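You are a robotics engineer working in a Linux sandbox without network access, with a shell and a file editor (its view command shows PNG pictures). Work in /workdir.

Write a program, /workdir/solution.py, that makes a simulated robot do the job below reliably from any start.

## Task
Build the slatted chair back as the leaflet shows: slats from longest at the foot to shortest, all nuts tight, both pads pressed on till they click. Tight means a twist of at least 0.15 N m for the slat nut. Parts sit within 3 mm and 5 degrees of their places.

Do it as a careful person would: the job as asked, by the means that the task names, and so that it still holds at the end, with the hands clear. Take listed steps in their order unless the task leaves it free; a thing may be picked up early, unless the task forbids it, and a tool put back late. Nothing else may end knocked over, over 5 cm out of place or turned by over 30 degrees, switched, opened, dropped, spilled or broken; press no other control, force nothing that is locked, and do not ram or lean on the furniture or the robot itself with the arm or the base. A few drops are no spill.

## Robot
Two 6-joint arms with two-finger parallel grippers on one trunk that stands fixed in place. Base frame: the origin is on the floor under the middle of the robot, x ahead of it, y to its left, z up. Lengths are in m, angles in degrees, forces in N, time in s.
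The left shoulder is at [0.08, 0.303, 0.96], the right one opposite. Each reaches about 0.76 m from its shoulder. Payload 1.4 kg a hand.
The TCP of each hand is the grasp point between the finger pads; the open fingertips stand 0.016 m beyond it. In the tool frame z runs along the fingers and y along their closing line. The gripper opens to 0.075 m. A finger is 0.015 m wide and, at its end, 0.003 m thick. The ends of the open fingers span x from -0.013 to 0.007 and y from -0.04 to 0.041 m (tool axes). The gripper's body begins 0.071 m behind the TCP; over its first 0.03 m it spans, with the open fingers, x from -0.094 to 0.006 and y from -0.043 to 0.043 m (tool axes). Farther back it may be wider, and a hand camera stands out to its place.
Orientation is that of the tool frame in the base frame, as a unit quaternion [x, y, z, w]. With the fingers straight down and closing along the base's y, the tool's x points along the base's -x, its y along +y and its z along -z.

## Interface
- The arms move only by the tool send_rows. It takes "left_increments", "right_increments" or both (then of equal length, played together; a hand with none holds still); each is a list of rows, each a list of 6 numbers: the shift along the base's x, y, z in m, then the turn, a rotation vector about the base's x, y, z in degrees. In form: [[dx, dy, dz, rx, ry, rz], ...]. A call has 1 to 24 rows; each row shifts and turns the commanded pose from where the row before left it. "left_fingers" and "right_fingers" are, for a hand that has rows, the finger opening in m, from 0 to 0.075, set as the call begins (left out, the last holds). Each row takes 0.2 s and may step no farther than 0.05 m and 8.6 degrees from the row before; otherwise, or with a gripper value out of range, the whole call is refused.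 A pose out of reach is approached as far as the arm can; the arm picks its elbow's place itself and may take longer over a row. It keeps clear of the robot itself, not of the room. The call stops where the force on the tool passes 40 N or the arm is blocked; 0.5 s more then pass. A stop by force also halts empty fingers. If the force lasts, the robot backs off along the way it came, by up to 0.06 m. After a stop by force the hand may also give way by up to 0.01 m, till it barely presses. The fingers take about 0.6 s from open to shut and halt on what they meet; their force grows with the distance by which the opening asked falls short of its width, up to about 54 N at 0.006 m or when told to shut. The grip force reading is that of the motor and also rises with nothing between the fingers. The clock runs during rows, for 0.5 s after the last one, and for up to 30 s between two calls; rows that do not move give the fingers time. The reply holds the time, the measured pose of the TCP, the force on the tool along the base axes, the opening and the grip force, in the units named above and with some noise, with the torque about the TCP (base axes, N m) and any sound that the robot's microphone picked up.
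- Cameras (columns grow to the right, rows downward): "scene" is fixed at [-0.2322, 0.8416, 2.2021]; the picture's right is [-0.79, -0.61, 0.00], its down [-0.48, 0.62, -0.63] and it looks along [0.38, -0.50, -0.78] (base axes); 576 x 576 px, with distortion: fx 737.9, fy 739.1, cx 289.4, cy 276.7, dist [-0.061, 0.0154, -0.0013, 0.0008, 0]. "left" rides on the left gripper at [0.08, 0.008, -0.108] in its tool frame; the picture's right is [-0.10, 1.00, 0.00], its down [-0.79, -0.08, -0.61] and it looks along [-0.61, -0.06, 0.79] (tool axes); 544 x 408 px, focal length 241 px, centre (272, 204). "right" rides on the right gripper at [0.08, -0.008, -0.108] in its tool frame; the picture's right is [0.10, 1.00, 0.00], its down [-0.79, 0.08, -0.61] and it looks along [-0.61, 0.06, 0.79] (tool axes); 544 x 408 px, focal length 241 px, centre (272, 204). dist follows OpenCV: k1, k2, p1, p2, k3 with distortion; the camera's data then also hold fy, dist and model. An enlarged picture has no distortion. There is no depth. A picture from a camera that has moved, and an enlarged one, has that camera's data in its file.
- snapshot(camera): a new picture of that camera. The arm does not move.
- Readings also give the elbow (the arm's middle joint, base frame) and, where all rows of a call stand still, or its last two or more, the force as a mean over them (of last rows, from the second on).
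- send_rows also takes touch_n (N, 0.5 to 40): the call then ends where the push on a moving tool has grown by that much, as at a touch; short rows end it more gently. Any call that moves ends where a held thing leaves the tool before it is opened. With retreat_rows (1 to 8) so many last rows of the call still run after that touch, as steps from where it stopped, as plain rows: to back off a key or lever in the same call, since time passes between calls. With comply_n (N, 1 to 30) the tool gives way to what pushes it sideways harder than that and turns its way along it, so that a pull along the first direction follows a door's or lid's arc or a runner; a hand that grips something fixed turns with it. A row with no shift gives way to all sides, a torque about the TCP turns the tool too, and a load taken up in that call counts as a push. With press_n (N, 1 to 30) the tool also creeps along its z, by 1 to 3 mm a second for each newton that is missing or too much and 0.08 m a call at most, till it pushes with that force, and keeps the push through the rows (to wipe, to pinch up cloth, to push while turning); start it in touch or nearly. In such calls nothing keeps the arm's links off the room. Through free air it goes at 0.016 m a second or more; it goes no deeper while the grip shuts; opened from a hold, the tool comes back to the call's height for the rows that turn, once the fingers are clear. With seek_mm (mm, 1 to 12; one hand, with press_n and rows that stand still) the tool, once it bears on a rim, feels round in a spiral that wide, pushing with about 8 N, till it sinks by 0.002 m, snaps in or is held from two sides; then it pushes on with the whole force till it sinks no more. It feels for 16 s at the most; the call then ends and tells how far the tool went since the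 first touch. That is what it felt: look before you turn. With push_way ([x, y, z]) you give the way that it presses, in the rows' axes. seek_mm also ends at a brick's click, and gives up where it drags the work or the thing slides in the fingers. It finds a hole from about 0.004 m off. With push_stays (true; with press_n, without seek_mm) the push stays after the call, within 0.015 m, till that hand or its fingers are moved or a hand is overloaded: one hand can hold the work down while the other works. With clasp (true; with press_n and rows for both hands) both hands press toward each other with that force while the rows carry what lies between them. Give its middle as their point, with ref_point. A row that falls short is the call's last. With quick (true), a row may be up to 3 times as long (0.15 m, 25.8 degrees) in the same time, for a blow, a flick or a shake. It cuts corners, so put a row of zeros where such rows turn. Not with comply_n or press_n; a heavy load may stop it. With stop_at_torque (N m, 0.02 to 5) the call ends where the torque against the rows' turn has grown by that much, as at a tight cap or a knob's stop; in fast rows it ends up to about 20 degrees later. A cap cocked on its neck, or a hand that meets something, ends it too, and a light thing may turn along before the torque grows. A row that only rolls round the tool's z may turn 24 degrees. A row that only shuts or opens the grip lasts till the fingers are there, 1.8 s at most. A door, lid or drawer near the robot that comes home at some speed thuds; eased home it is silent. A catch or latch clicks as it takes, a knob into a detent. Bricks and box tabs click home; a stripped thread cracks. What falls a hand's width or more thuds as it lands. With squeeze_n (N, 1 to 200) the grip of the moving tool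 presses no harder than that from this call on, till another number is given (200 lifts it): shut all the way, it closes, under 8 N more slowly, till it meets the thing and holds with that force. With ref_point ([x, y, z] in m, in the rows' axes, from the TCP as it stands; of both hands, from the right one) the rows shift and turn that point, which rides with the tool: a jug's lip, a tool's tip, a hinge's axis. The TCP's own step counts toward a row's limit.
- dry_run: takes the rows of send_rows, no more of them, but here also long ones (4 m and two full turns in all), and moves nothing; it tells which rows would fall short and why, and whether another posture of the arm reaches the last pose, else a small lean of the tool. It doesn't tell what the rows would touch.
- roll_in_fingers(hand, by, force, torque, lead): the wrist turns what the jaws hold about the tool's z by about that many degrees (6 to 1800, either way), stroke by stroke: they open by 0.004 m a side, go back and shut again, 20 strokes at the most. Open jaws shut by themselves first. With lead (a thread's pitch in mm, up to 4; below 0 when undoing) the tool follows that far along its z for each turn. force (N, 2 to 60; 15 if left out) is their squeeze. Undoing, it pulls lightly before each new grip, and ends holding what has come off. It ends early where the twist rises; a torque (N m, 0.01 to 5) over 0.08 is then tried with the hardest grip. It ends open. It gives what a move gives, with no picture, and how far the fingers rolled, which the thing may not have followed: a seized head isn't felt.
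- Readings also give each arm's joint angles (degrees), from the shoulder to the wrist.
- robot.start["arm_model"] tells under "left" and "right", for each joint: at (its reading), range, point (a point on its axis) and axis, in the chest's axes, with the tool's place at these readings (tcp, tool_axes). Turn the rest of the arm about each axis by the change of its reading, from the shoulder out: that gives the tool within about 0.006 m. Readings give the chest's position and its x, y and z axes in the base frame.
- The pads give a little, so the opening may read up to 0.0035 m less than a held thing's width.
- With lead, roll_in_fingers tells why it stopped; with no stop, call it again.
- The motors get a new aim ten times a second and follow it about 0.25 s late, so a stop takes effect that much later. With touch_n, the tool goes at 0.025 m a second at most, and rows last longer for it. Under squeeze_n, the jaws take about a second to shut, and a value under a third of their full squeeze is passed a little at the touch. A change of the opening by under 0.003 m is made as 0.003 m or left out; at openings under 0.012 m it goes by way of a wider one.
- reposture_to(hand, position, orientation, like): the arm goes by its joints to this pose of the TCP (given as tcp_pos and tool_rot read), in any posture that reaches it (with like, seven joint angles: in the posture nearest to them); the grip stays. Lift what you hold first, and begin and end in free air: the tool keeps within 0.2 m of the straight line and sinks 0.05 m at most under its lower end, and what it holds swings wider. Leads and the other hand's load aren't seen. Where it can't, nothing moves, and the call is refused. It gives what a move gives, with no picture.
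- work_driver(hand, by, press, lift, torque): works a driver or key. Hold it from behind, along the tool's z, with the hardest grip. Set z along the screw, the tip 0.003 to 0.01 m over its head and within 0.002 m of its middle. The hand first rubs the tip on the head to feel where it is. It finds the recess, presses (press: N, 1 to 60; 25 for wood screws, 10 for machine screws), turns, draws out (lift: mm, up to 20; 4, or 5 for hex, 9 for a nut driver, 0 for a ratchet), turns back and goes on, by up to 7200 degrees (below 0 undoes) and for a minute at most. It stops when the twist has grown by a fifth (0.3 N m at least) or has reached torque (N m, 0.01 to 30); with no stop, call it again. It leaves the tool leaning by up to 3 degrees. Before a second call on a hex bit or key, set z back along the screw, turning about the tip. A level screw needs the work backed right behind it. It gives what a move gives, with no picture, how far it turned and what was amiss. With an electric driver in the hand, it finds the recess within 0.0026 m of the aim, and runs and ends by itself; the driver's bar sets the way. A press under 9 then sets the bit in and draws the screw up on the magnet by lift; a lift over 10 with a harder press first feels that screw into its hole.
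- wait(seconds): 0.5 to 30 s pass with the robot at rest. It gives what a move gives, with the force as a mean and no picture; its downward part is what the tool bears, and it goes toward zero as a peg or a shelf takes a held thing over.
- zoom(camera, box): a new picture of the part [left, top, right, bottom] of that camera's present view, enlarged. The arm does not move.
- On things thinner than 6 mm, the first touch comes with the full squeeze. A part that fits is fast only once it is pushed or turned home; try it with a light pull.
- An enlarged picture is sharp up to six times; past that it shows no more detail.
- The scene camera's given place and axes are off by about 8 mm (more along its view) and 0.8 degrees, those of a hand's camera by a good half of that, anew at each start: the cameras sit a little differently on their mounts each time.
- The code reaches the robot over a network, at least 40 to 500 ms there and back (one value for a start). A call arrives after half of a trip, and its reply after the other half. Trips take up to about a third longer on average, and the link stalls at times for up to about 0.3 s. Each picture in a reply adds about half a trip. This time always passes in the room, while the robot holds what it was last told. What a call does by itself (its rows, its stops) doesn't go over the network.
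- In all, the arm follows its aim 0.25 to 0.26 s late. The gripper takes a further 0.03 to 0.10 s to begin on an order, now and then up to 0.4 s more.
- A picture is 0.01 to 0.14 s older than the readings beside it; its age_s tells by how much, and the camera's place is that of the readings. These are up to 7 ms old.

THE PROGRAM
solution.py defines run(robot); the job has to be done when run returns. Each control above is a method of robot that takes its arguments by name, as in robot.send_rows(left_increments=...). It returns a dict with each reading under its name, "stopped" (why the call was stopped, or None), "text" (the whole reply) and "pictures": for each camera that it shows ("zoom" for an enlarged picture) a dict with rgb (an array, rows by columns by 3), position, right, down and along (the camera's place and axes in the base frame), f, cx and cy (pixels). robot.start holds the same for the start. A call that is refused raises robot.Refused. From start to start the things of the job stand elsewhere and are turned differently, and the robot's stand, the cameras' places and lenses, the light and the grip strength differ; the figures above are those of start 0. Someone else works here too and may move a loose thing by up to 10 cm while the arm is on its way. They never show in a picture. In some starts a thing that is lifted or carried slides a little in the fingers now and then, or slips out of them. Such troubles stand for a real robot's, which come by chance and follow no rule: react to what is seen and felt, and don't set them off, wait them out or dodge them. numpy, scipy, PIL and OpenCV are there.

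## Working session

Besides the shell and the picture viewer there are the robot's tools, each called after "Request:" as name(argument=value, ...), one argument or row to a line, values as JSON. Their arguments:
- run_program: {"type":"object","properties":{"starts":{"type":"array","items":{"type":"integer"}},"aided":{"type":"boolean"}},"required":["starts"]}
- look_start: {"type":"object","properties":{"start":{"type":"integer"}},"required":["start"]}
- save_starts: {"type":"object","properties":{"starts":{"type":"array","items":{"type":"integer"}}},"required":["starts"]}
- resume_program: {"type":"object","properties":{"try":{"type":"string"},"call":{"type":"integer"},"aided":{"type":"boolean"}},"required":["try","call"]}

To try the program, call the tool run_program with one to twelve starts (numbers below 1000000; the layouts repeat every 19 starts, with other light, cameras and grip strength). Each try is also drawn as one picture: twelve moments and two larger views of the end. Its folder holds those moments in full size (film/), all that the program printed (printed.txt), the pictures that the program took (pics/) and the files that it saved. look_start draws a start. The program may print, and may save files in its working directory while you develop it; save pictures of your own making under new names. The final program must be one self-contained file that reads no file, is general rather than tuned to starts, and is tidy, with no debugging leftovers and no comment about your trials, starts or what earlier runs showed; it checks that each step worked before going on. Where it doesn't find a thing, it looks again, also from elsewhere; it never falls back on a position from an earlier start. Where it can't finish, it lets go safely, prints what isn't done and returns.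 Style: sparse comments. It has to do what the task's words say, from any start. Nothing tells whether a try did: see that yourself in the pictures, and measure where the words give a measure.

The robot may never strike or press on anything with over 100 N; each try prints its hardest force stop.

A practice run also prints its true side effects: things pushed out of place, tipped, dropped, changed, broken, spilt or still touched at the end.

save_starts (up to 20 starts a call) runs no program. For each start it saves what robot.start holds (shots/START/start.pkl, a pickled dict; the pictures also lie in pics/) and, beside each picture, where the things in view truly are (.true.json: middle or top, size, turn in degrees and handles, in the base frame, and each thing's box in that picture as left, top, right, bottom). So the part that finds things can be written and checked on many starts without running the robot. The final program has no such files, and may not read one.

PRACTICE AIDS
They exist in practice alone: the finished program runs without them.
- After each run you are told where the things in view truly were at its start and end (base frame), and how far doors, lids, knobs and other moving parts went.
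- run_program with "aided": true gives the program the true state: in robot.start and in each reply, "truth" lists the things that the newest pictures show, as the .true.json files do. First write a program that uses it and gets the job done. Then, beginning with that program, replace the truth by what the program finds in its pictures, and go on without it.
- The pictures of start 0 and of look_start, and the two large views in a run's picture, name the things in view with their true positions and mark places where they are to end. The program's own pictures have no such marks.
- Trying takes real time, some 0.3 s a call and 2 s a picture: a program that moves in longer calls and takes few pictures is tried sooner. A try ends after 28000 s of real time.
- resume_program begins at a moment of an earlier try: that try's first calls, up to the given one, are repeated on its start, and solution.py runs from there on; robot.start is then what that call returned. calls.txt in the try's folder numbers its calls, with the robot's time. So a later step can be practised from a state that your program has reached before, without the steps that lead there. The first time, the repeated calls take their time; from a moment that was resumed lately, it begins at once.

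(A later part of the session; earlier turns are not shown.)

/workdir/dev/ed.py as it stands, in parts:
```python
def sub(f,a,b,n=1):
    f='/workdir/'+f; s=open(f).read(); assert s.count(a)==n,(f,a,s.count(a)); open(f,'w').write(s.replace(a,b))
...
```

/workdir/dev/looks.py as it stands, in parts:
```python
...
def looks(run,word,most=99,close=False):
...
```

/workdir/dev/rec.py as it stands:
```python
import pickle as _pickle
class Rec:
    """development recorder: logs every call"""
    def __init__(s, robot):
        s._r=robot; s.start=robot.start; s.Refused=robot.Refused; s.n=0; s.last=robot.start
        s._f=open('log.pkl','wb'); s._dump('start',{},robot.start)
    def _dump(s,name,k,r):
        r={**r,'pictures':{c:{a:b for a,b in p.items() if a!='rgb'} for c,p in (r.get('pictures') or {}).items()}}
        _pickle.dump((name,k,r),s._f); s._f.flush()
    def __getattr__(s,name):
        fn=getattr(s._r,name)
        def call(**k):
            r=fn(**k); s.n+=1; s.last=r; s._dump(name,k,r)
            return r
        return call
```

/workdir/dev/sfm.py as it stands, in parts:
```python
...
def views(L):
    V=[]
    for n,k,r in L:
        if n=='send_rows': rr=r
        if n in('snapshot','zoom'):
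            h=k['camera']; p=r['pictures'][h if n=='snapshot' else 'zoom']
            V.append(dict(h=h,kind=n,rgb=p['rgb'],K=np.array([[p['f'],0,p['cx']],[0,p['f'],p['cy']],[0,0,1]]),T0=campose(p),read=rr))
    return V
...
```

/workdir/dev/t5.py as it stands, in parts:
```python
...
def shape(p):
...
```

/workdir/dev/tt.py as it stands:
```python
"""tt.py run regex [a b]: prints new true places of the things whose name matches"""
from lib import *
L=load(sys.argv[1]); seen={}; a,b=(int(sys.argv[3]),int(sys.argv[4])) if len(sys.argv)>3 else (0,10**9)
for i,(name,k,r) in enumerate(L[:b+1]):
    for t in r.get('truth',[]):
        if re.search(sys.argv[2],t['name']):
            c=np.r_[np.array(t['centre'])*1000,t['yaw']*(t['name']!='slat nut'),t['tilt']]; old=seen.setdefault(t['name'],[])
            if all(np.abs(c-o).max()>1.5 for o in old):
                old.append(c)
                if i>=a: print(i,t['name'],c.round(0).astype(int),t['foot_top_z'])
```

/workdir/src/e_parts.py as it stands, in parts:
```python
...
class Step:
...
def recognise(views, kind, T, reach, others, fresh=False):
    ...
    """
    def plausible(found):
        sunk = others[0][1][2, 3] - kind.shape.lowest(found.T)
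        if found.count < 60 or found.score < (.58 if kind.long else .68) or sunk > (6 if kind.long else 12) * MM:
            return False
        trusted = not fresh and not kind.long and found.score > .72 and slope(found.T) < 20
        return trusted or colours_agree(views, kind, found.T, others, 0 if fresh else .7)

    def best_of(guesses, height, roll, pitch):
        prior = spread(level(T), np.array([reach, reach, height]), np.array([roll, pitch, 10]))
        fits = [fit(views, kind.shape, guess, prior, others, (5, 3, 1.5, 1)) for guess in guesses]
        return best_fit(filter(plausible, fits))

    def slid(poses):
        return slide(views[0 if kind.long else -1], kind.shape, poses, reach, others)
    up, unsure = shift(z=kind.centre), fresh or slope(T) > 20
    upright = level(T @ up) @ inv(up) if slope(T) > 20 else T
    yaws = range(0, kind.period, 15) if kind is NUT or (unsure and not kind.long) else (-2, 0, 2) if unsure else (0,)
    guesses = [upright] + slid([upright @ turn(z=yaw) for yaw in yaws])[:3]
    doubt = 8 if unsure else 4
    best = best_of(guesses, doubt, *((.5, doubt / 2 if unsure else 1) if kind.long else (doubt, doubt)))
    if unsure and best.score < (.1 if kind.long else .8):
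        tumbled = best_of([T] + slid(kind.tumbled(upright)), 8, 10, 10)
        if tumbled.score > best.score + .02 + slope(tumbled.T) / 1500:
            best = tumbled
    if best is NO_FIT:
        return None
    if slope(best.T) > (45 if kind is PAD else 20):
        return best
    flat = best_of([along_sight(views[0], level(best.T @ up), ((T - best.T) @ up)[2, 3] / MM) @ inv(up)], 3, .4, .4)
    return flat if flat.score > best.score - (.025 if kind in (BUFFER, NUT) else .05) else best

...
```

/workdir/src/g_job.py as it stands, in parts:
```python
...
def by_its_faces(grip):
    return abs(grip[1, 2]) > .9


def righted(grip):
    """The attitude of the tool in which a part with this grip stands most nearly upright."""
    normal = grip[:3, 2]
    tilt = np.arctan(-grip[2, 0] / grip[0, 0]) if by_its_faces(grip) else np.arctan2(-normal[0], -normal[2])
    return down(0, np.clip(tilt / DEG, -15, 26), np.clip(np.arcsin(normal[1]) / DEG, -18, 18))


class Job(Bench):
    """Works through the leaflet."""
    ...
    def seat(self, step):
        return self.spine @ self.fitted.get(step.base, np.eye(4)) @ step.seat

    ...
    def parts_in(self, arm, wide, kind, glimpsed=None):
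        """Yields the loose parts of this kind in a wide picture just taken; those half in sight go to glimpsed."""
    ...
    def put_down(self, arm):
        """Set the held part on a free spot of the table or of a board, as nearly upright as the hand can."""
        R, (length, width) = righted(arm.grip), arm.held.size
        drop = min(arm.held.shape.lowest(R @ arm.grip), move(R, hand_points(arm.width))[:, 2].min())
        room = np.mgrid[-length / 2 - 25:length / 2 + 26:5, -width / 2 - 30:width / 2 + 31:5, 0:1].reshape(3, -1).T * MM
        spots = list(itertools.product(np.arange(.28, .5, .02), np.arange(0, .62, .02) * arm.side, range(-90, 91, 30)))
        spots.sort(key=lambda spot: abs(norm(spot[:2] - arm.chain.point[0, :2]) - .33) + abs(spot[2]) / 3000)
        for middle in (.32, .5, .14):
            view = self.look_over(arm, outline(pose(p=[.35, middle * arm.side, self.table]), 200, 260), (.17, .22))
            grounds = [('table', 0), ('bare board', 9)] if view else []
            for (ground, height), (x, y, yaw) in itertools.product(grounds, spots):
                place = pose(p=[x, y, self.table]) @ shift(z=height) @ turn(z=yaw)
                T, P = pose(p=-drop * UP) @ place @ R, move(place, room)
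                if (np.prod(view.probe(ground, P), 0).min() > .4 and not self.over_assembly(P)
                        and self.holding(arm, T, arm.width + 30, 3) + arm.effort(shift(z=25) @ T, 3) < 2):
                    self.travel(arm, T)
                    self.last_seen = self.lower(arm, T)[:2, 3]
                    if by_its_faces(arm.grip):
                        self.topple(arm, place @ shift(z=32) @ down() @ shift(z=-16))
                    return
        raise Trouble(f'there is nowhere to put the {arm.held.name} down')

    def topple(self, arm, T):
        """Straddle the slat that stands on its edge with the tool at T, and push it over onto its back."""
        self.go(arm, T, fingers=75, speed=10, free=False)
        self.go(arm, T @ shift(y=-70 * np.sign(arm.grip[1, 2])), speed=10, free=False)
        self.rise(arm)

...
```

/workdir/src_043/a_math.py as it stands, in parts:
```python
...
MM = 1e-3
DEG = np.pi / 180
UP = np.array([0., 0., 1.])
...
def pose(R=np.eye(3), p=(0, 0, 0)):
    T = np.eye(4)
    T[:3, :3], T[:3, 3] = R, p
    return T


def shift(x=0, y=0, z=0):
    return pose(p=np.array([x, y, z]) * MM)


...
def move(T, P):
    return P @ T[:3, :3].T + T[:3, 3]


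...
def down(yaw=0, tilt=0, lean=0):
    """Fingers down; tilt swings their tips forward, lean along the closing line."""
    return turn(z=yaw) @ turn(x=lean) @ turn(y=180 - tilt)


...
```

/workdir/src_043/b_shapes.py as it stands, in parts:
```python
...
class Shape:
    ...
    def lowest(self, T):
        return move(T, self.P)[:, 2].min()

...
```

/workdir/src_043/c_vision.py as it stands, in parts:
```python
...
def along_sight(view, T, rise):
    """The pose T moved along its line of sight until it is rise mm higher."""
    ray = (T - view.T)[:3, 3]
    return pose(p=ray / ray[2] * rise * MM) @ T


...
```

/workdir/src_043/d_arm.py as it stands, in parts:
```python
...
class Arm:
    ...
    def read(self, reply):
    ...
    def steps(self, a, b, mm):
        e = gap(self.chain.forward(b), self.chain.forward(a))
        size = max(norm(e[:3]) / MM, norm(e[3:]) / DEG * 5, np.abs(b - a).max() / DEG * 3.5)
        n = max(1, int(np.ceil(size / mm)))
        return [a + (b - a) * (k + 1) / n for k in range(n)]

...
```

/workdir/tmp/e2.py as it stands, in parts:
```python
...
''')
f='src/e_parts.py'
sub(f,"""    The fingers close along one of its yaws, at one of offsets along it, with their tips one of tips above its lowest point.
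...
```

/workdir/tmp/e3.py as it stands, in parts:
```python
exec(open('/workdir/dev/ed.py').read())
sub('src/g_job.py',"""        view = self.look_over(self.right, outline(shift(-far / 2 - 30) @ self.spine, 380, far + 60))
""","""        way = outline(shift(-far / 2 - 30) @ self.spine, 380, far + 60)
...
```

```bash
cd /workdir; grep -v "grip change\|spine change\|land from\|twist\|pushed" runs/044_start75/trace.txt | cut -c1-170 | head -75; cd dev; python3 tt.py 44_75 '^long slat|slat board' | cut -c1-80 | head -40
```

```text
   0 1190.1 ===== long slat
   2 1193.8 look left [335.94   2.24] from [ 264.88  174.32 1024.34] yaw -90.5 slope 20.6
   4 1198.3 look left [381.07  87.16] from [ 307.62  192.25 1014.65] yaw -90.1 slope 9.8
   9 1214.8 look right [381.07 -92.84] from [ 198.35 -147.72 1013.03] yaw 0.2 slope 18.9
  10 1214.8 recognise long slat 0.83 n 276 [332.14  36.8  782.56] yaw 177.0 slope 101.3 moved [   1.    -16.99   15.02 -101.25    4.15   -1.42]
  10 1214.8 plan [332.14  36.8  782.56] yaw 177.0 slope 101.3 cost 55.5 ('left', 'tool yaw -1 tilt 21 lean -11')
  15 1231.1 recognise long slat 0.77 n 182 [323.72  40.01 795.13] yaw -179.3 slope 98.9 moved [-8.42  3.21 12.57  2.62  3.49 -0.71]
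  15 1231.1 plan [323.72  40.01 795.13] yaw -179.3 slope 98.9 cost 54.3 ('left', 'tool yaw -3 tilt 0 lean -9')
  18 1241.7 grasp left miss [-0.94 -1.09  1.32 -0.62 -0.36 -0.2 ] width 7.8
  21 1244.0 put down left slope 72
  23 1249.7 look left [350. 320.] from [260.23 341.87 967.8 ] yaw 0.8 slope 13.1
  31 1273.1    at [399.49 540.54]
  33 1278.4 look left [399.49 540.54] from [ 287.92  383.33 1019.99] yaw 91.3 slope 22.4
  34 1278.4 recognise long slat none at [408.77 540.11 747.53] yaw 149.0 slope 0.0 best 0.82
  35 1278.4 recognise long slat none at [405.87 530.03 754.53] yaw 140.5 slope 13.0 best 0.82
  36 1278.4 recognise long slat none at [411.01 525.72 760.18] yaw 160.5 slope 13.0 best 0.81
  38 1286.4 look left [381.07 447.16] from [ 268.55  350.03 1019.8 ] yaw 90.2 slope 13.4
  39 1286.4 recognise long slat none at [408.46 538.3  754.53] yaw 149.0 slope 0.0 best 0.84
  40 1286.4 recognise long slat none at [404.16 532.14 753.86] yaw 140.0 slope 13.0 best 0.83
  41 1286.4 recognise long slat 0.60 n 430 [414.5  542.36 747.65] yaw 152.4 slope 2.6 moved [  7.43  16.53 -19.2   -4.64  -9.38  -8.38]
  41 1286.4 plan [414.5  542.36 747.65] yaw 152.4 slope 2.6 cost 2.0 ('left', 'tool yaw -28 tilt 0 lean -1')
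  45 1298.8 recognise long slat none at [414.5  542.36 747.65] yaw 152.4 slope 2.6 best 0.44
  48 1303.1 recognise long slat none at [414.5  542.36 747.65] yaw 152.4 slope 2.6 best 0.43
  49 1307.3 TROUBLE in pick : the long slat is not where it was
  49 1307.3 recover
  51 1311.5 ===== long slat
  54 1319.0 look left [399.49 540.54] from [ 289.06  384.29 1019.41] yaw 91.5 slope 22.2
  56 1323.3 look left [381.07 447.16] from [ 268.9   351.65 1018.21] yaw 90.5 slope 13.3
  58 1328.3 look left [551.07 447.16] from [ 376.73  349.25 1013.41] yaw 90.6 slope 12.6
  59 1328.3 recognise long slat none at [396.55 518.01 778.86] yaw 138.6 slope 13.0 best 0.80
  61 1335.0 look left [381.07 267.16] from [ 345.42  192.87 1015.95] yaw 90.4 slope 12.7
  63 1342.0 look left [551.07 267.16] from [ 341.27  273.34 1016.83] yaw 0.1 slope 19.6
  65 1348.5 look left [372.3  499.15] from [376.73 416.65 965.85] yaw 89.6 slope 19.9
  67 1353.9 look left [537.81 464.09] from [502.38 380.46 970.  ] yaw 90.4 slope 20.0
  70 1364.5 look left [381.07  87.16] from [ 308.35  192.77 1017.15] yaw -89.3 slope 10.1
  72 1371.6 look left [551.07  87.16] from [ 346.18  157.43 1015.1 ] yaw 0.7 slope 21.3
  75 1384.8 look right [381.07 -92.84] from [ 200.74 -148.7  1018.84] yaw -0.0 slope 20.4
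  78 1395.7 look left [503.27 511.95] from [429.48 474.36 919.23] yaw -1.2 slope 21.2
  80 1403.0 look left [382.82 414.68] from [ 384.3   441.19 1017.23] yaw -89.9 slope 0.5
  82 1410.5 look right [551.07 -92.84] from [ 350.49 -164.84 1008.54] yaw -1.4 slope 20.5
  84 1415.9 look right [ 381.07 -272.84] from [ 233.92 -277.36 1017.17] yaw -0.1 slope 10.8
  86 1420.7 look right [ 551.07 -272.84] from [ 343.01 -278.49 1009.59] yaw -0.1 slope 18.3
  88 1427.1 look right [ 381.07 -452.84] from [ 272.68 -360.   1017.5 ] yaw -90.0 slope 13.2
  90 1434.7 look right [ 257.61 -768.63] from [ 209.08 -659.39 1014.03] yaw -0.7 slope 7.7
  92 1441.8 look right [ 371.51 -667.27] from [ 373.3  -652.22  917.88] yaw -89.9 slope 10.0
  93 1441.8 recognise long slat none at [ 260.03 -772.3   767.53] yaw 85.0 slope 0.0 best 0.49
  94 1441.8 recognise long slat none at [ 269.28 -782.68  784.26] yaw 91.2 slope 13.0 best 0.41
  96 1451.0 look right [ 551.07 -452.84] from [ 380.22 -356.86 1018.64] yaw -90.7 slope 12.8
  97 1451.0 recognise long slat none at [ 353.79 -631.57  784.26] yaw 40.0 slope 13.0 best 0.25
  98 1451.0 recognise long slat none at [ 254.81 -742.34  767.53] yaw 85.0 slope 0.0 best 0.43
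  98 1451.0 TROUBLE in pick : no long slat is to be seen within reach
  98 1451.0 recover
 100 1458.3 ===== long slat
 103 1466.7 look left [399.49 540.54] from [ 286.81  380.27 1016.38] yaw 91.0 slope 21.3
 104 1466.7 recognise long slat 0.83 n 327 [405.79 523.45 767.15] yaw 151.2 slope 90.0 moved [ -6.21 -13.71  19.62 -77.41  45.99   1.72]
 104 1466.7 plan [405.79 523.45 767.15] yaw 151.2 slope 90.0 cost 53.6 ('left', 'tool yaw -30 tilt -8 lean -0')
 108 1478.6 recognise long slat 0.82 n 294 [402.49 525.6  788.77] yaw 159.5 slope 90.7 moved [-3.3   2.15 21.62  3.23  7.05  0.53]
 108 1478.6 plan [402.49 525.6  788.77] yaw 159.5 slope 90.7 cost 48.1 ('left', 'tool yaw -29 tilt 8 lean -1')
 111 1487.9 grasp left miss [-1.43 -0.94 -0.3   0.02 -0.   -0.1 ] width 7.3
 114 1490.2 put down left slope 71
 116 1495.3 look left [350. 320.] from [260.48 341.91 967.25] yaw 0.6 slope 13.0
 124 1518.8    at [442.88 546.43]
 126 1524.1 look left [442.88 546.43] from [ 330.03  391.76 1016.43] yaw 91.7 slope 21.3
 127 1524.1 recognise long slat 0.71 n 491 [445.06 520.76 746.04] yaw 7.2 slope 0.5 moved [ 0.96  2.62 -1.49  0.44  0.22 -0.8 ]
 127 1524.1 plan [445.06 520.76 746.04] yaw 7.2 slope 0.5 cost 2.7 ('left', 'tool yaw 7 tilt -8 lean 0')
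 130 1532.3 recognise long slat 0.82 n 292 [446.57 520.37 747.52] yaw 7.7 slope 0.4 moved [ 1.51 -0.38  1.48 -0.6   0.17  0.54]
 130 1532.3 plan [446.57 520.37 747.52] yaw 7.7 slope 0.4 cost 1.8 ('left', 'tool yaw 8 tilt 0 lean -0')
 143 1553.7 landed    [-2.05 -1.44  3.34  0.18  0.26 -0.1 ] pulses 10 [-1.25 -0.23  2.48]
 150 1564.1 grasp left miss [-2.26 -1.89  2.45  0.08  0.38 -0.13] width 39.199999999999996
 153 1566.8 insert left
 157 1575.4 sight: part at [-8.87 -3.88 50.98  0.21  0.34]
 162 1582.9 sight: part at [0.28 4.03 2.92 0.82 0.59]
 172 1598.2 landed    [ 0.33 -0.14 -1.39 -0.22  1.01 -0.21] pulses 9 [-0.95  1.49  0.5 ]
 175 1600.6 sight: part at [ 1.96  0.12 -7.79 -0.52  0.75]
 181 1610.5 recognise long slat 0.81 n 180 [339.12   3.67 775.75] yaw -1.4 slope 0.5 moved [ 1.83 -0.29 -0.54  0.19 -0.26  0.32]
0 long slat [349  50 775  87 100] [0.753, 0.797]
0 slat board [466 338 753 -90   0] [0.74, 0.767]
18 long slat [349  50 775  85  98] [0.753, 0.797]
19 long slat [351  50 830  90  99] [0.806, 0.854]
22 long slat [247 348 934 146  97] [0.888, 0.98]
24 long slat [ 429  553  826 -113   72] [0.787, 0.865]
25 long slat [421 555 764 -96  72] [0.738, 0.789]
26 long slat [421 555 763 -93  71] [0.74, 0.787]
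27 long slat [422 558 762 -93  78] [0.74, 0.785]
28 long slat [422 563 760 -94  90] [0.74, 0.78]
30 long slat [ 419  525  763 -119   69] [0.74, 0.787]
31 long slat [ 425  534  760 -116   90] [0.74, 0.78]
111 long slat [ 424  533  760 -119   88] [0.74, 0.781]
112 long slat [ 423  532  812 -122   88] [0.791, 0.832]
115 long slat [279 347 924 110  96] [0.898, 0.951]
117 long slat [454 553 814 -87  72] [0.789, 0.839]
118 long slat [452 558 764 -93  71] [0.738, 0.79]
119 long slat [456 562 763 -90  71] [0.74, 0.787]
120 long slat [456 565 762 -89  77] [0.74, 0.785]
121 long slat [456 575 760 -86  90] [0.74, 0.78]
123 long slat [458 518 753 -82   0] [0.74, 0.767]
123 slat board [466 326 753 -90   0] [0.74, 0.767]
150 long slat [459 516 754 -82   0] [0.74, 0.767]
151 long slat [459 517 838 -82   0] [0.824, 0.852]
154 long slat [393 222 837 -88   1] [0.821, 0.854]
155 long slat [339   3 839 -92   1] [0.824, 0.855]
158 long slat [346   8 809 -91   1] [0.794, 0.825]
159 long slat [348   9 800 -92   1] [0.785, 0.814]
160 long slat [349  10 792 -92   1] [0.777, 0.806]
163 long slat [351   7 791 -92   0] [0.778, 0.805]
165 long slat [351   4 791 -92   1] [0.777, 0.805]
170 long slat [349   6 792 -92   1] [0.777, 0.807]
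172 long slat [349   6 787 -92   1] [0.771, 0.802]
173 long slat [350   7 781 -91   0] [0.768, 0.795]
400 long slat [349   7 781 -93   0] [0.767, 0.795]
```

```bash
cd /workdir; cat dev/t_reg.py | head -40; ls reg | head -20 | tr '\n' ' '; cut -d' ' -f1 tmp/s1.txt tmp/s2.txt | uniq | tr '\n' ' '; cd dev; (timeout 280 python3 t_reg.py $(ls ../reg | sed 's/\..*//' | head -6) > ../tmp/r0a.txt 2>&1 &  timeout 280 python3 t_reg.py $(ls ../reg | sed 's/\..*//' | tail -n +7) > ../tmp/r0b.txt 2>&1; wait); wc -l ../tmp/r0?.txt; head -c 1500 ../tmp/r0a.txt
```

```text
"""t_reg.py run... : the stored recognise calls again with the current src; prints where the result differs from the old one or the truth"""
from lib import *
KINDS={k.name:k for k in [SPINE,BUFFER,NUT,PAD]+SLATS}
def view(d):
    v=View.__new__(View); v.rgb=cv2.imread(d['file'])[...,::-1].astype(np.float32); v.f,v.centre,v.T=d['f'],d['centre'],d['T']
    v.size=np.array(v.rgb.shape[1::-1]); v.smooth=cv2.GaussianBlur(np.sqrt(v.rgb+4),(0,0),.8); v.mask=cv2.imdecode(d['mask'],0); v.sort_colours(d['wood']); return v
def judge(c,T):
    kind=KINDS[c['kind']]; off=np.array(c['spine']['centre'][:2])-c['others'][0][1][:2,3]
    ts=[t for t in c['truth'] if (t['name']==kind.name if kind.long else kind.name in t['name'])]
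    if not ts: return 'none'
    p=(T@shift(z=kind.centre))[:3,3]; t=min(ts,key=lambda t:norm(np.array(t['centre'][:2])-off-p[:2]))
    d=norm(np.array(t['centre'][:2])-off-p[:2])/MM
    return f"d{d:.0f} tilt {slope(T):.0f}/{t['tilt']}"
if __name__=='__main__':
  only=os.environ.get('KIND','')
  for run in sys.argv[1:]:
    same=0
    for k,c in enumerate(pickle.load(open(f'/workdir/reg/{run}.pkl','rb'))):
        if only not in c['kind']: continue
        views=[view(d) for d in c['views']]; kind=KINDS[c['kind']]
        f=recognise(views,kind,c['T'],c['reach'],[(KINDS[n].shape,U) for n,U in c['others']],c['fresh']); old=c['old']
        if (not f and not old) or (f and old and norm((f.T-old[0])[:3,3])<2.5*MM and abs(slope(f.T)-slope(old[0]))<3): same+=1; continue
        print(run,k,c['n'],c['by'],c['kind'],'| old',old and '%.2f '%old[1]+judge(c,old[0]),'| new',f and '%.2f '%f.score+judge(c,f.T),
              '%.1f mm'%(norm((f.T-old[0])[:3,3])/MM) if f and old else '',flush=True)
    print(run,'same',same,flush=True)
40_38.pkl 40_41.pkl 40_42.pkl 40_44.pkl 40_47.pkl 40_48.pkl 40_49.pkl 40_50.pkl 40_51.pkl 40_52.pkl 40_53.pkl 40_55.pkl 40_55 40_42 40_47 40_38 40_41 40_44 40_53 40_49 40_51 40_52 40_48 40_50   8 ../tmp/r0a.txt
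 12 ../tmp/r0b.txt
 20 total
40_38 same 55
40_41 0 74 parts_in buffer | old 0.79 d5 tilt 96/0 | new 0.74 d4 tilt 0/0 7.1 mm
40_41 1 77 pick buffer | old None | new 0.77 d2 tilt 0/0 
40_41 same 59
40_42 same 17
40_44 same 54
40_47 22 372 parts_in medium slat | old 0.71 d1 tilt 13/13 | new 0.70 d2 tilt 13/13 3.2 mm
40_47 same 55
```

```bash
cd /workdir; cat tmp/r0b.txt | cut -c1-120; python3 - <<'E'
exec(open('/workdir/dev/ed.py').read())
sub('src/e_parts.py','''    def plausible(found):
        sunk = others[0][1][2, 3] - kind.shape.lowest(found.T)
        if found.count < 60 or found.score < (.58 if kind.long else .68) or sunk > (6 if kind.long else 12) * MM:
            return False
''','''    def sunk(T):
        return max(0, others[0][1][2, 3] - kind.shape.lowest(T)) / MM

    def plausible(found):
        if found.count < 60 or found.score < (.58 if kind.long else .68) or sunk(found.T) > (6 if kind.long else 12):
            return False
''')
sub('src/e_parts.py','''    if unsure and best.score < (.1 if kind.long else .8):
        tumbled = best_of([T] + slid(kind.tumbled(upright)), 8, 10, 10)
''','''    if unsure and best.score < (.66 if kind.long else .8):
        guesses = [along_sight(views[0], U, sunk(U) * kind.long) for U in kind.tumbled(upright)]
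        tumbled = best_of([T] + slid(guesses), 8, 10, 10)
''')
sub('src/g_job.py','''    return down(0, np.clip(tilt / DEG, -15, 26), np.clip(np.arcsin(normal[1]) / DEG, -18, 18))
''','''    return down(0, np.clip(tilt / DEG, -15, 26), np.arcsin(np.clip(normal[1], -.31, .31)) / DEG)
''')
sub('src/g_job.py','''        room = np.mgrid[-length / 2 - 25:length / 2 + 26:5, -width / 2 - 30:width / 2 + 31:5, 0:1].reshape(3, -1).T * MM
''','''        falls = -np.sign(arm.grip[1, 2]) * by_its_faces(arm.grip)
        width += 20 * abs(falls)
        room = np.mgrid[-length / 2 - 25:length / 2 + 26:5, -width / 2 - 30:width / 2 + 31:5, 0:1].reshape(3, -1).T * MM
''')
sub('src/g_job.py','''                T, P = pose(p=-drop * UP) @ place @ R, move(place, room)
''','''                T, P = pose(p=-drop * UP) @ place @ R, move(place @ shift(y=25 * falls), room)
''')
sub('src/g_job.py','''                    if by_its_faces(arm.grip):
                        self.topple(arm, place @ shift(z=32) @ down() @ shift(z=-16))
''','''                    if falls:
                        self.topple(arm, place @ shift(z=32) @ down() @ shift(z=-16), falls)
''')
sub('src/g_job.py','''    def topple(self, arm, T):''','''    def topple(self, arm, T, way):''')
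sub('src/g_job.py','''T @ shift(y=-70 * np.sign(arm.grip[1, 2])), speed''','''T @ shift(y=70 * way), speed''')
E
cd dev; (timeout 280 python3 t_reg.py $(ls ../reg | sed 's/\..*//' | head -6) > ../tmp/r1a.txt 2>&1 &  timeout 280 python3 t_reg.py $(ls ../reg | sed 's/\..*//' | tail -n +7) > ../tmp/r1b.txt 2>&1; wait); echo ---; diff <(cat ../tmp/r0?.txt) <(cat ../tmp/r1?.txt) | cut -c1-140 | head -20
cat > t_edge.py <<'E'
from looks import *
G=Job.parts_in.__globals__; _r=G['recognise']; out=[]
def rec(views,kind,T,*a,**k):
    f=_r(views,kind,T,*a,**k); out.append(f and f'{(f.T[:3,3]/MM).round()} n{f.T[:3,2]} {f.score:.2f}'); return f
G['recognise']=rec
for run,lo,hi in (('43_75',660,720),('44_75',30,128)):
  for n,job,arm,wide,step,now,off in looks(run,'long slat'):
    if not lo<n<hi: continue
    st=job.steps[5]; job.fitted.pop(st,None); job.last_seen=job.seat(st)[:2,3]; job.shunned=[]; out.clear()
    list(job.parts_in(arm,wide,st.kind))
    if out: print(run,n,out)
E
timeout 250 python3 t_edge.py 2>&1 | cut -c1-200 | head -30
```

```text
40_49 0 83 parts_in buffer | old 0.79 d3 tilt 92/0 | new 0.72 d3 tilt 0/0 8.2 mm
40_49 1 86 pick buffer | old None | new 0.77 d2 tilt 1/0 
40_49 same 26
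40_50 same 56
40_51 21 314 parts_in long slat | old 0.72 d70 tilt 1/0 | new None 
40_51 23 350 sits long slat | old 0.82 d442 tilt 0/0 | new None 
40_51 same 22
40_52 same 56
40_53 21 374 parts_in short slat | old 0.78 d7 tilt 5/0 | new 0.74 d7 tilt 1/0 0.2 mm
40_53 same 52
40_55 0 72 parts_in buffer | old 0.81 d5 tilt 96/0 | new 0.78 d5 tilt 0/0 7.8 mm
40_55 1 75 pick buffer | old 0.73 d8 tilt 101/0 | new 0.79 d5 tilt 0/0 2.4 mm
---
8a9
> 40_48 same 62
20a22,23
> 40_55 31 243 parts_in buffer | old 0.68 d124 tilt 101/0 | new None 
> 40_55 32 250 parts_in buffer | old 0.77 d212 tilt 33/90 | new None 
43_75 674 ['[332.  37. 783.] n[ 0.06  0.98 -0.2 ] 0.83']
43_75 681 [None, None, None]
43_75 702 [None, None, '[333.  36. 779.] n[0.06 1.   0.  ] 0.68']
Traceback (most recent call last):
  File "/workdir/dev/t_edge.py", line 7, in <module>
    for n,job,arm,wide,step,now,off in looks(run,'long slat'):
                                       ~~~~~^^^^^^^^^^^^^^^^^
  File "/workdir/dev/looks.py", line 11, in looks
    st=[s for s in sts if s['n']<=n0 and s['name']==step][-1]
       ~~~~~~~~~~~~~~~~~~~~~~~~~~~~~~~~~~~~~~~~~~~~~~~~~~^^^^
IndexError: list index out of range
```

```bash
cd /workdir; ls; ls dev src; wc -l src/*.py; cat dev/final.py; cat dev/multi.py | head -80
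```

```text
dev
pics
reg
runs
shots
solution.py
src
src_031
src_032
src_033
src_035
src_039
src_040
src_043
start0
tmp
dev:
build.py
cal12.py
calnew.py
calres.py
cmds.py
col.sh
dp.py
drv.py
e1.py
e10.py
e11.py
e12.py
e13.py
e14.py
e15.py
e16.py
e17.py
e18.py
e19.py
e2.py
e20.py
e3.py
e4.py
e5.py
e6.py
e7.py
e8.py
e9.py
ed.py
errfit.py
errfit2.py
errfit3.py
fake.py
final.py
fitfinger.py
fitparts.py
fitparts2.py
fitspine.py
hts.py
jl.py
jumps.py
jumps2.py
jumps3.py
kin.py
lands.py
lib.py
lib0.py
looks.py
lz.py
mkreg.py
mont.py
multi.py
nuts.py
prof.py
rec.py
rp.py
same.py
scores.py
sfm.py
slides.py
smoke.py
state.py
stuck.py
t1.py
t10.py
t2.py
t3.py
t4.py
t5.py
t6.py
t7.py
t8.py
t9.py
t_aim.py
t_drift.py
t_edge.py
t_elbow.py
t_far.py
t_grip.py
t_ov.py
t_reg.py
t_show.py
t_slats.py
t_still.py
t_teal.py
t_tilt.py
t_tilt2.py
t_tilt3.py
t_torque.py
tr.sh
tt.py
util.py
vis.py

src:
a_math.py
b_shapes.py
c_vision.py
d_arm.py
e_parts.py
f_job.py
g_job.py
   92 src/a_math.py
  233 src/b_shapes.py
  271 src/c_vision.py
  287 src/d_arm.py
  230 src/e_parts.py
  182 src/f_job.py
  577 src/g_job.py
 1872 total
"""final.py [out]: the finished program"""
import glob,sys
src='\n\n\n'.join(open(f).read().strip('\n') for f in sorted(glob.glob('/workdir/src/*.py')))+'\n'
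compile(src,'solution.py','exec'); open(sys.argv[1] if len(sys.argv)>1 else '/workdir/solution.py','w').write(src)
print(src.count('\n'),'lines; too long:',[k+1 for k,l in enumerate(src.split('\n')) if len(l)>120])
"""multi.py 'run|checkpoint|index|last step' ... -> solution.py that resumes any of these, chosen by the robot's time"""
import sys,glob
from lib import load,rundir,re
src=''.join(open(f).read() for f in sorted(glob.glob('/workdir/src/*.py')))+open('/workdir/dev/rec.py').read()+open('/workdir/dev/drv.py').read()
S=[]
for a in sys.argv[1:]:
    run,name,index,last=a.split('|'); d=rundir(run)
    st=[s for l in open(d+'/checkpoints.txt') for s in [eval(l,{'inf':1e999})] if s['name']==name][int(index)]
    L=load(run); off=len(open(d+'/calls.txt').read().strip().split('\n'))-len(L) if '_STATES=' in open(d+'/solution.py').read() or '\n_STATE={' in open(d+'/solution.py').read() else 0
    st['time']=next(r['time'] for _,_,r in L[:max(1,st['n']-off+1)][::-1] if 'time' in r); st['last']=last; S.append(st); print('resume',d.split('/')[-1],'call',st['n'],'time',st['time'])
src+=f'_STATES={S!r}\n'+'''
@_guard
def _run(job):
    for step in job.steps:
        if step not in job.done: job.attempt(job.mount,step)
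        if step.name==_STATE['last']: break
    job.leave()
def run(robot):
    global _STATE
    _STATE=min(_STATES,key=lambda s:abs(s['time']-robot.start['time']))
    _run(robot)
'''
compile(src,'solution.py','exec'); open('/workdir/solution.py','w').write(src)
```

```bash
cd /workdir/dev; python3 multi.py '43_75|recover|0|nut 2' '43_68|pad 1|0|pad 2' '43_65|pad 1|0|pad 2' '43_58|pad 2|0|pad 2'; cd ..; cat src/f_job.py
```

```text
resume 043_start75 call 663 time 1189.1
resume 043_start68 call 1562 time 2044.7
resume 043_start65 call 1517 time 2703.9
resume 043_start58 call 1909 time 2813.3


CLEAR = 78
STEADY = 37  # with the elbow straighter than this the arm is slow to come to rest


def outline(T, length, width):
    return move(T, ring(length, width, 1, 10, n=2) * MM)


class Bench:
    """Moves the hands over the table and keeps track of what stands on it."""

    def __init__(self, robot):
        self.link = Link(robot)
        self.arms = self.left, self.right = self.link.arms
        self.spine, self.origin, self.table, self.fitted = None, None, .74, {}
        self.lost, self.last_seen, self.random = False, None, np.random.default_rng(0)

    def things(self, but=None):
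        """The spine and what is on it, as shapes with their poses."""
        parts = [(step.kind.shape, self.spine @ T) for step, T in self.fitted.items() if step is not but]
        return [(SPINE.shape, self.spine)] + parts

    def on_table(self, T):
        return pose(p=[*T[:2, 3], self.table]) @ turn(z=heading(T))

    def over_assembly(self, P):
        """Whether any of the world points P lies over the rectangle that the assembly spans."""
        corners = np.vstack([move(inv(self.spine) @ T, shape.P[::4])[:, :2] for shape, T in self.things()])
        P = move(inv(self.spine), P)[..., :2]
        return ((P > corners.min(0)) & (P < corners.max(0))).all(-1).any()

    def raised(self, arm, T):
        """The tool pose T at a height where the hand and its load pass over everything, drawn in if need be."""
        lowest = (T @ shift(z=16))[2, 3] - 3 * MM
        if arm.held:
            lowest = min(lowest, (T @ arm.grip)[2, 3])
        clear = CLEAR + 12 * bool(arm.held) + 16 * any(step.kind is PAD for step in self.fitted)
        T = pose(p=UP * max(0, self.table + clear * MM - lowest)) @ T
        inward = unit(np.r_[arm.chain.point[0, :2] - T[:2, 3], 0])
        poses = [pose(p=inward * d * MM) @ T for d in range(0, 80, 4)]
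        return next((U for elbow in (STEADY, 0) for U in poses
                     if (q := arm.joints(U)) is not None and q[2] > elbow * DEG), T)

    def go(self, arm, *poses, **options):
        arrived = arm.go(*poses, **options)
        if arm.held and arm.width < max(arm.held.width(arm.grip) - 8, 2):
            name, arm.held, self.last_seen = arm.held.name, None, arm.tool()[:2, 3]
            raise Trouble(f'the {name} slipped out of the {arm.name} hand')
        if not arrived:
            raise Trouble(f'the {arm.name} arm was stopped on its way')

    def rise(self, arm, still=0, **options):
        here = arm.tool()
        high, halfway = self.raised(arm, here), shift(z=18) @ here
        if high[2, 3] > here[2, 3] + 6 * MM:
            poses = [halfway, high] if high[2, 3] > halfway[2, 3] and arm.joints(halfway) is not None else [high]
            self.go(arm, *poses, still=still, **options)
        if arm.astray:
            arm.reset()

    def travel(self, arm, T, still=5, **options):
        other = self.arms[arm is self.left]
        if norm((other.tool() - T)[:2, 3]) < .36 or other.tool()[1, 3] * other.side < .22:
            self.park(other)
        self.rise(arm)
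        self.go(arm, self.raised(arm, T), still=still, **options)

    def park(self, arm):
        self.rise(arm)
        self.go(arm, pose(p=[.22, .58 * arm.side, np.clip(arm.tool()[2, 3], .88, .93)]) @ down(50 * arm.side), still=0)

    def look_over(self, arm, points, heights=(.17,), **options):
        """A wide picture from high up, with the points as clear of the fingers as can be; None if out of reach."""
        choices, middle = [], points.mean(0)
        for yaw, tilt, lean in itertools.product(range(-90, 91, 45), (0, 10, 20), (-8, 0, 8)):
            R = down(yaw, tilt, lean)
            eye = R @ arm.eye
            ray = eye[:3, :3] @ [0, -.42, 1]
            for height, back in itertools.product(heights, (0, .04, .08, .14)):
                p = middle - eye[:3, 3] + ray * (self.table + height + eye[2, 3] - middle[2]) / ray[2]
                T = pose(p=p + back * unit(np.r_[arm.chain.point[0, :2] - p[:2], 0])) @ R
                P = move(inv(T @ arm.eye), points)
                worst = np.maximum(np.abs(P[:, 0]) / P[:, 2], np.abs(P[:, 1] / P[:, 2] + .44) / .34).max()
                choices.append((max(worst, .85) + abs(yaw) / 900 + abs(lean) / 200 + tilt / 400 + back + height, T))
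        for _, T in sorted(choices, key=lambda choice: choice[0]):
            if T[0, 3] > .2 and arm.joints(T, margin=4) is not None:
                self.travel(arm, T, **options)
                return arm.snapshot()
        return None

    def search_spine(self, arm, **options):
        spots = [(.41, 0), (.48, .04), (.34, .04), (.41, -.1), (.41, .12), (.54, 0), (.27, 0)]
        places = [self.spine] * (self.spine is not None) + [pose(p=[*spot, self.table]) @ turn(z=90) for spot in spots]
        for place in places:
            view = self.look_over(arm, outline(place, 400, 130), **options)
            if found := view and find_spine(view, self.table):
                return view, found
        raise Trouble('the spine is not to be seen')

    def calibrate(self):
        self.park(self.left)
        self.park(self.right)
        calibration = None
        for arm in self.arms:
            arm.errors = Arm.USUAL.copy()
        for arm in self.arms:
            view, found = self.search_spine(arm, fingers=40)
            calibration = calibration or Calibration(self.arms, found.T)
            calibration.add(arm, view, found)
            self.spine, self.table = calibration.spine, calibration.spine[2, 3]
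            views, candidates = [], self.viewpoints(arm)
            while candidates and len(views) < 16 and calibration.count(arm) < 11:
                doubts = [calibration.doubt(arm, q) for q in candidates]
                k = int(np.argmax([np.linalg.slogdet(P + spread(np.eye(3), .5, .12))[1] for P in doubts]))
                self.go(arm, arm.tool(candidates.pop(k)), still=5)
                view, P = arm.snapshot(), doubts[k] + spread(np.eye(3), 1, .3)
                views.append(view)
                guess = slide(view, SPINE.shape, [calibration.spine], min(30, 3 * np.trace(P[:3, :3]) ** .5 / MM))
                found = fit([view], SPINE.shape, (guess or [calibration.spine])[0], 4 * P, (), (8, 5, 3, 2, 1))
                if found := found if found.score > .62 else find_spine(view, self.table):
                    calibration.add(arm, view, found)
            if calibration.count(arm) < 8:
                raise Trouble('the views of the spine do not agree')
            fit_fingers(arm, [arm.zoom(view, (arm.tool() @ shift(z=4))[:3, 3], 30)] + views)
        self.spine, self.table = calibration.spine, calibration.spine[2, 3]
        self.origin = self.spine[:2, 3].copy()

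    def viewpoints(self, arm):
        """Joint angles of many different poses from which the camera sees most of the spine."""
        random, found = self.random, []
        landmarks = move(self.spine, np.c_[np.r_[POSTS, -160], np.zeros(5), np.full(5, 20)] * MM)
        for _ in range(4000):
            offset = random.uniform([-.2, -.12, .115], [.02, .3, .19]) * [1, arm.side, 1]
            T = pose(p=self.spine[:3, 3] + offset) @ down(*random.uniform([-110, -12, -10], [110, 28, 10]))
            P = move(inv(T @ arm.eye), landmarks)
            in_sight = (np.abs(P[:, 0]) < P[:, 2]) & (P[:, 1] > -.72 * P[:, 2]) & (P[:, 1] < 0)
            if in_sight.sum() > 3 and T[0, 3] > .22 and (q := arm.joints(T, margin=4)) is not None:
                found.append(q)
            if len(found) == 50:
                break
        return found

    def see_spine(self, arm, views, reaches=(4, 30), loose=(), but=None):
        """Take the spine's pose afresh from these pictures: by its own edges, or else with all that is on it."""
        loose = list(loose) + ([(arm.held.shape, arm.tool() @ arm.grip)] if arm.held else [])
        whole = Group([(shape, inv(self.spine) @ T) for shape, T in self.things(but)])
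        flat, ways = self.on_table(self.spine), ((SPINE.shape, self.things(but)[1:] + loose), (whole, loose))
        for reach, count, (shape, others) in itertools.product(reaches, (80, 40), ways):
            turned = [flat @ turn(z=yaw) for yaw in (range(-9, 10, 3) if reach < 50 else range(-24, 25, 4))]
            guesses = [flat] if reach < 5 else slide(views[0], shape, turned, reach, others)[:3]
            prior = spread(np.eye(3), np.array([reach, reach, 2]), np.array([.4, .4, reach / 4]))
            found = best_fit(fit(views, shape, self.on_table(T), prior, others, (9,) * (reach > 50) + (5, 3, 1.5, 1))
                             for T in guesses)
            if found.count > count and found.score > (.7 if count < 80 else .55 if reach < 5 else .62):
                self.spine, self.lost = found.T, False
                return
        self.lost = True
        raise Trouble('the spine is not where it was')

    def see_grip(self, arm, views):
        """Take the held part's pose in the fingers afresh from these pictures."""
        kind, tool, found = arm.held, arm.tool(), NO_FIT
        views, spins = views if kind in SLATS else views[-1:], (0, -15, 15) if kind is NUT else (0,)
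        near = [arm.grip] + [shift(x, 0, z) @ arm.grip for x in (-4, 4) for z in (-5, 5) if kind is PAD]
        slid = [shift(x, 0, z) @ arm.first_grip for x in (-4, 4) for z in (0, 5, 10, 15)]
        swung = [shift(z=8) @ turn(roll, swing) @ shift(z=-8) @ arm.first_grip
                 for roll in range(-20, 21, 10) for swing in range(-36, 37, 6)]
        for grips in (near, slid, swung):
            reach, sway = (22, (6, 8)) if grips is swung else (8, (2, 1.5 if kind is PAD else 8))
            prior = spread(tool, np.array([4, .8, 4]), np.array([*sway, 10 if kind is NUT else 1.5]))
            guesses = [tool @ grip @ turn(z=spin) for grip in grips for spin in spins]
            guesses = guesses * (grips is not swung) + slide(views[-1], kind.shape, guesses, reach)[:reach // 5]
            best = best_fit(fit(views, kind.shape, guess, prior, self.things(), (4, 2.5, 1.5, 1)) for guess in guesses)
            found = best if best.score > found.score + .03 else found
            if found.score > (.76 if kind is PAD else .68):
                break
        if found.score < .5:
            raise Trouble(f'the {kind.name} is not to be seen in the {arm.name} hand')
        spin = round(heading(inv(found.T) @ tool @ arm.grip) / kind.period) * kind.period
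        arm.grip = inv(tool) @ found.T @ turn(z=spin)
```

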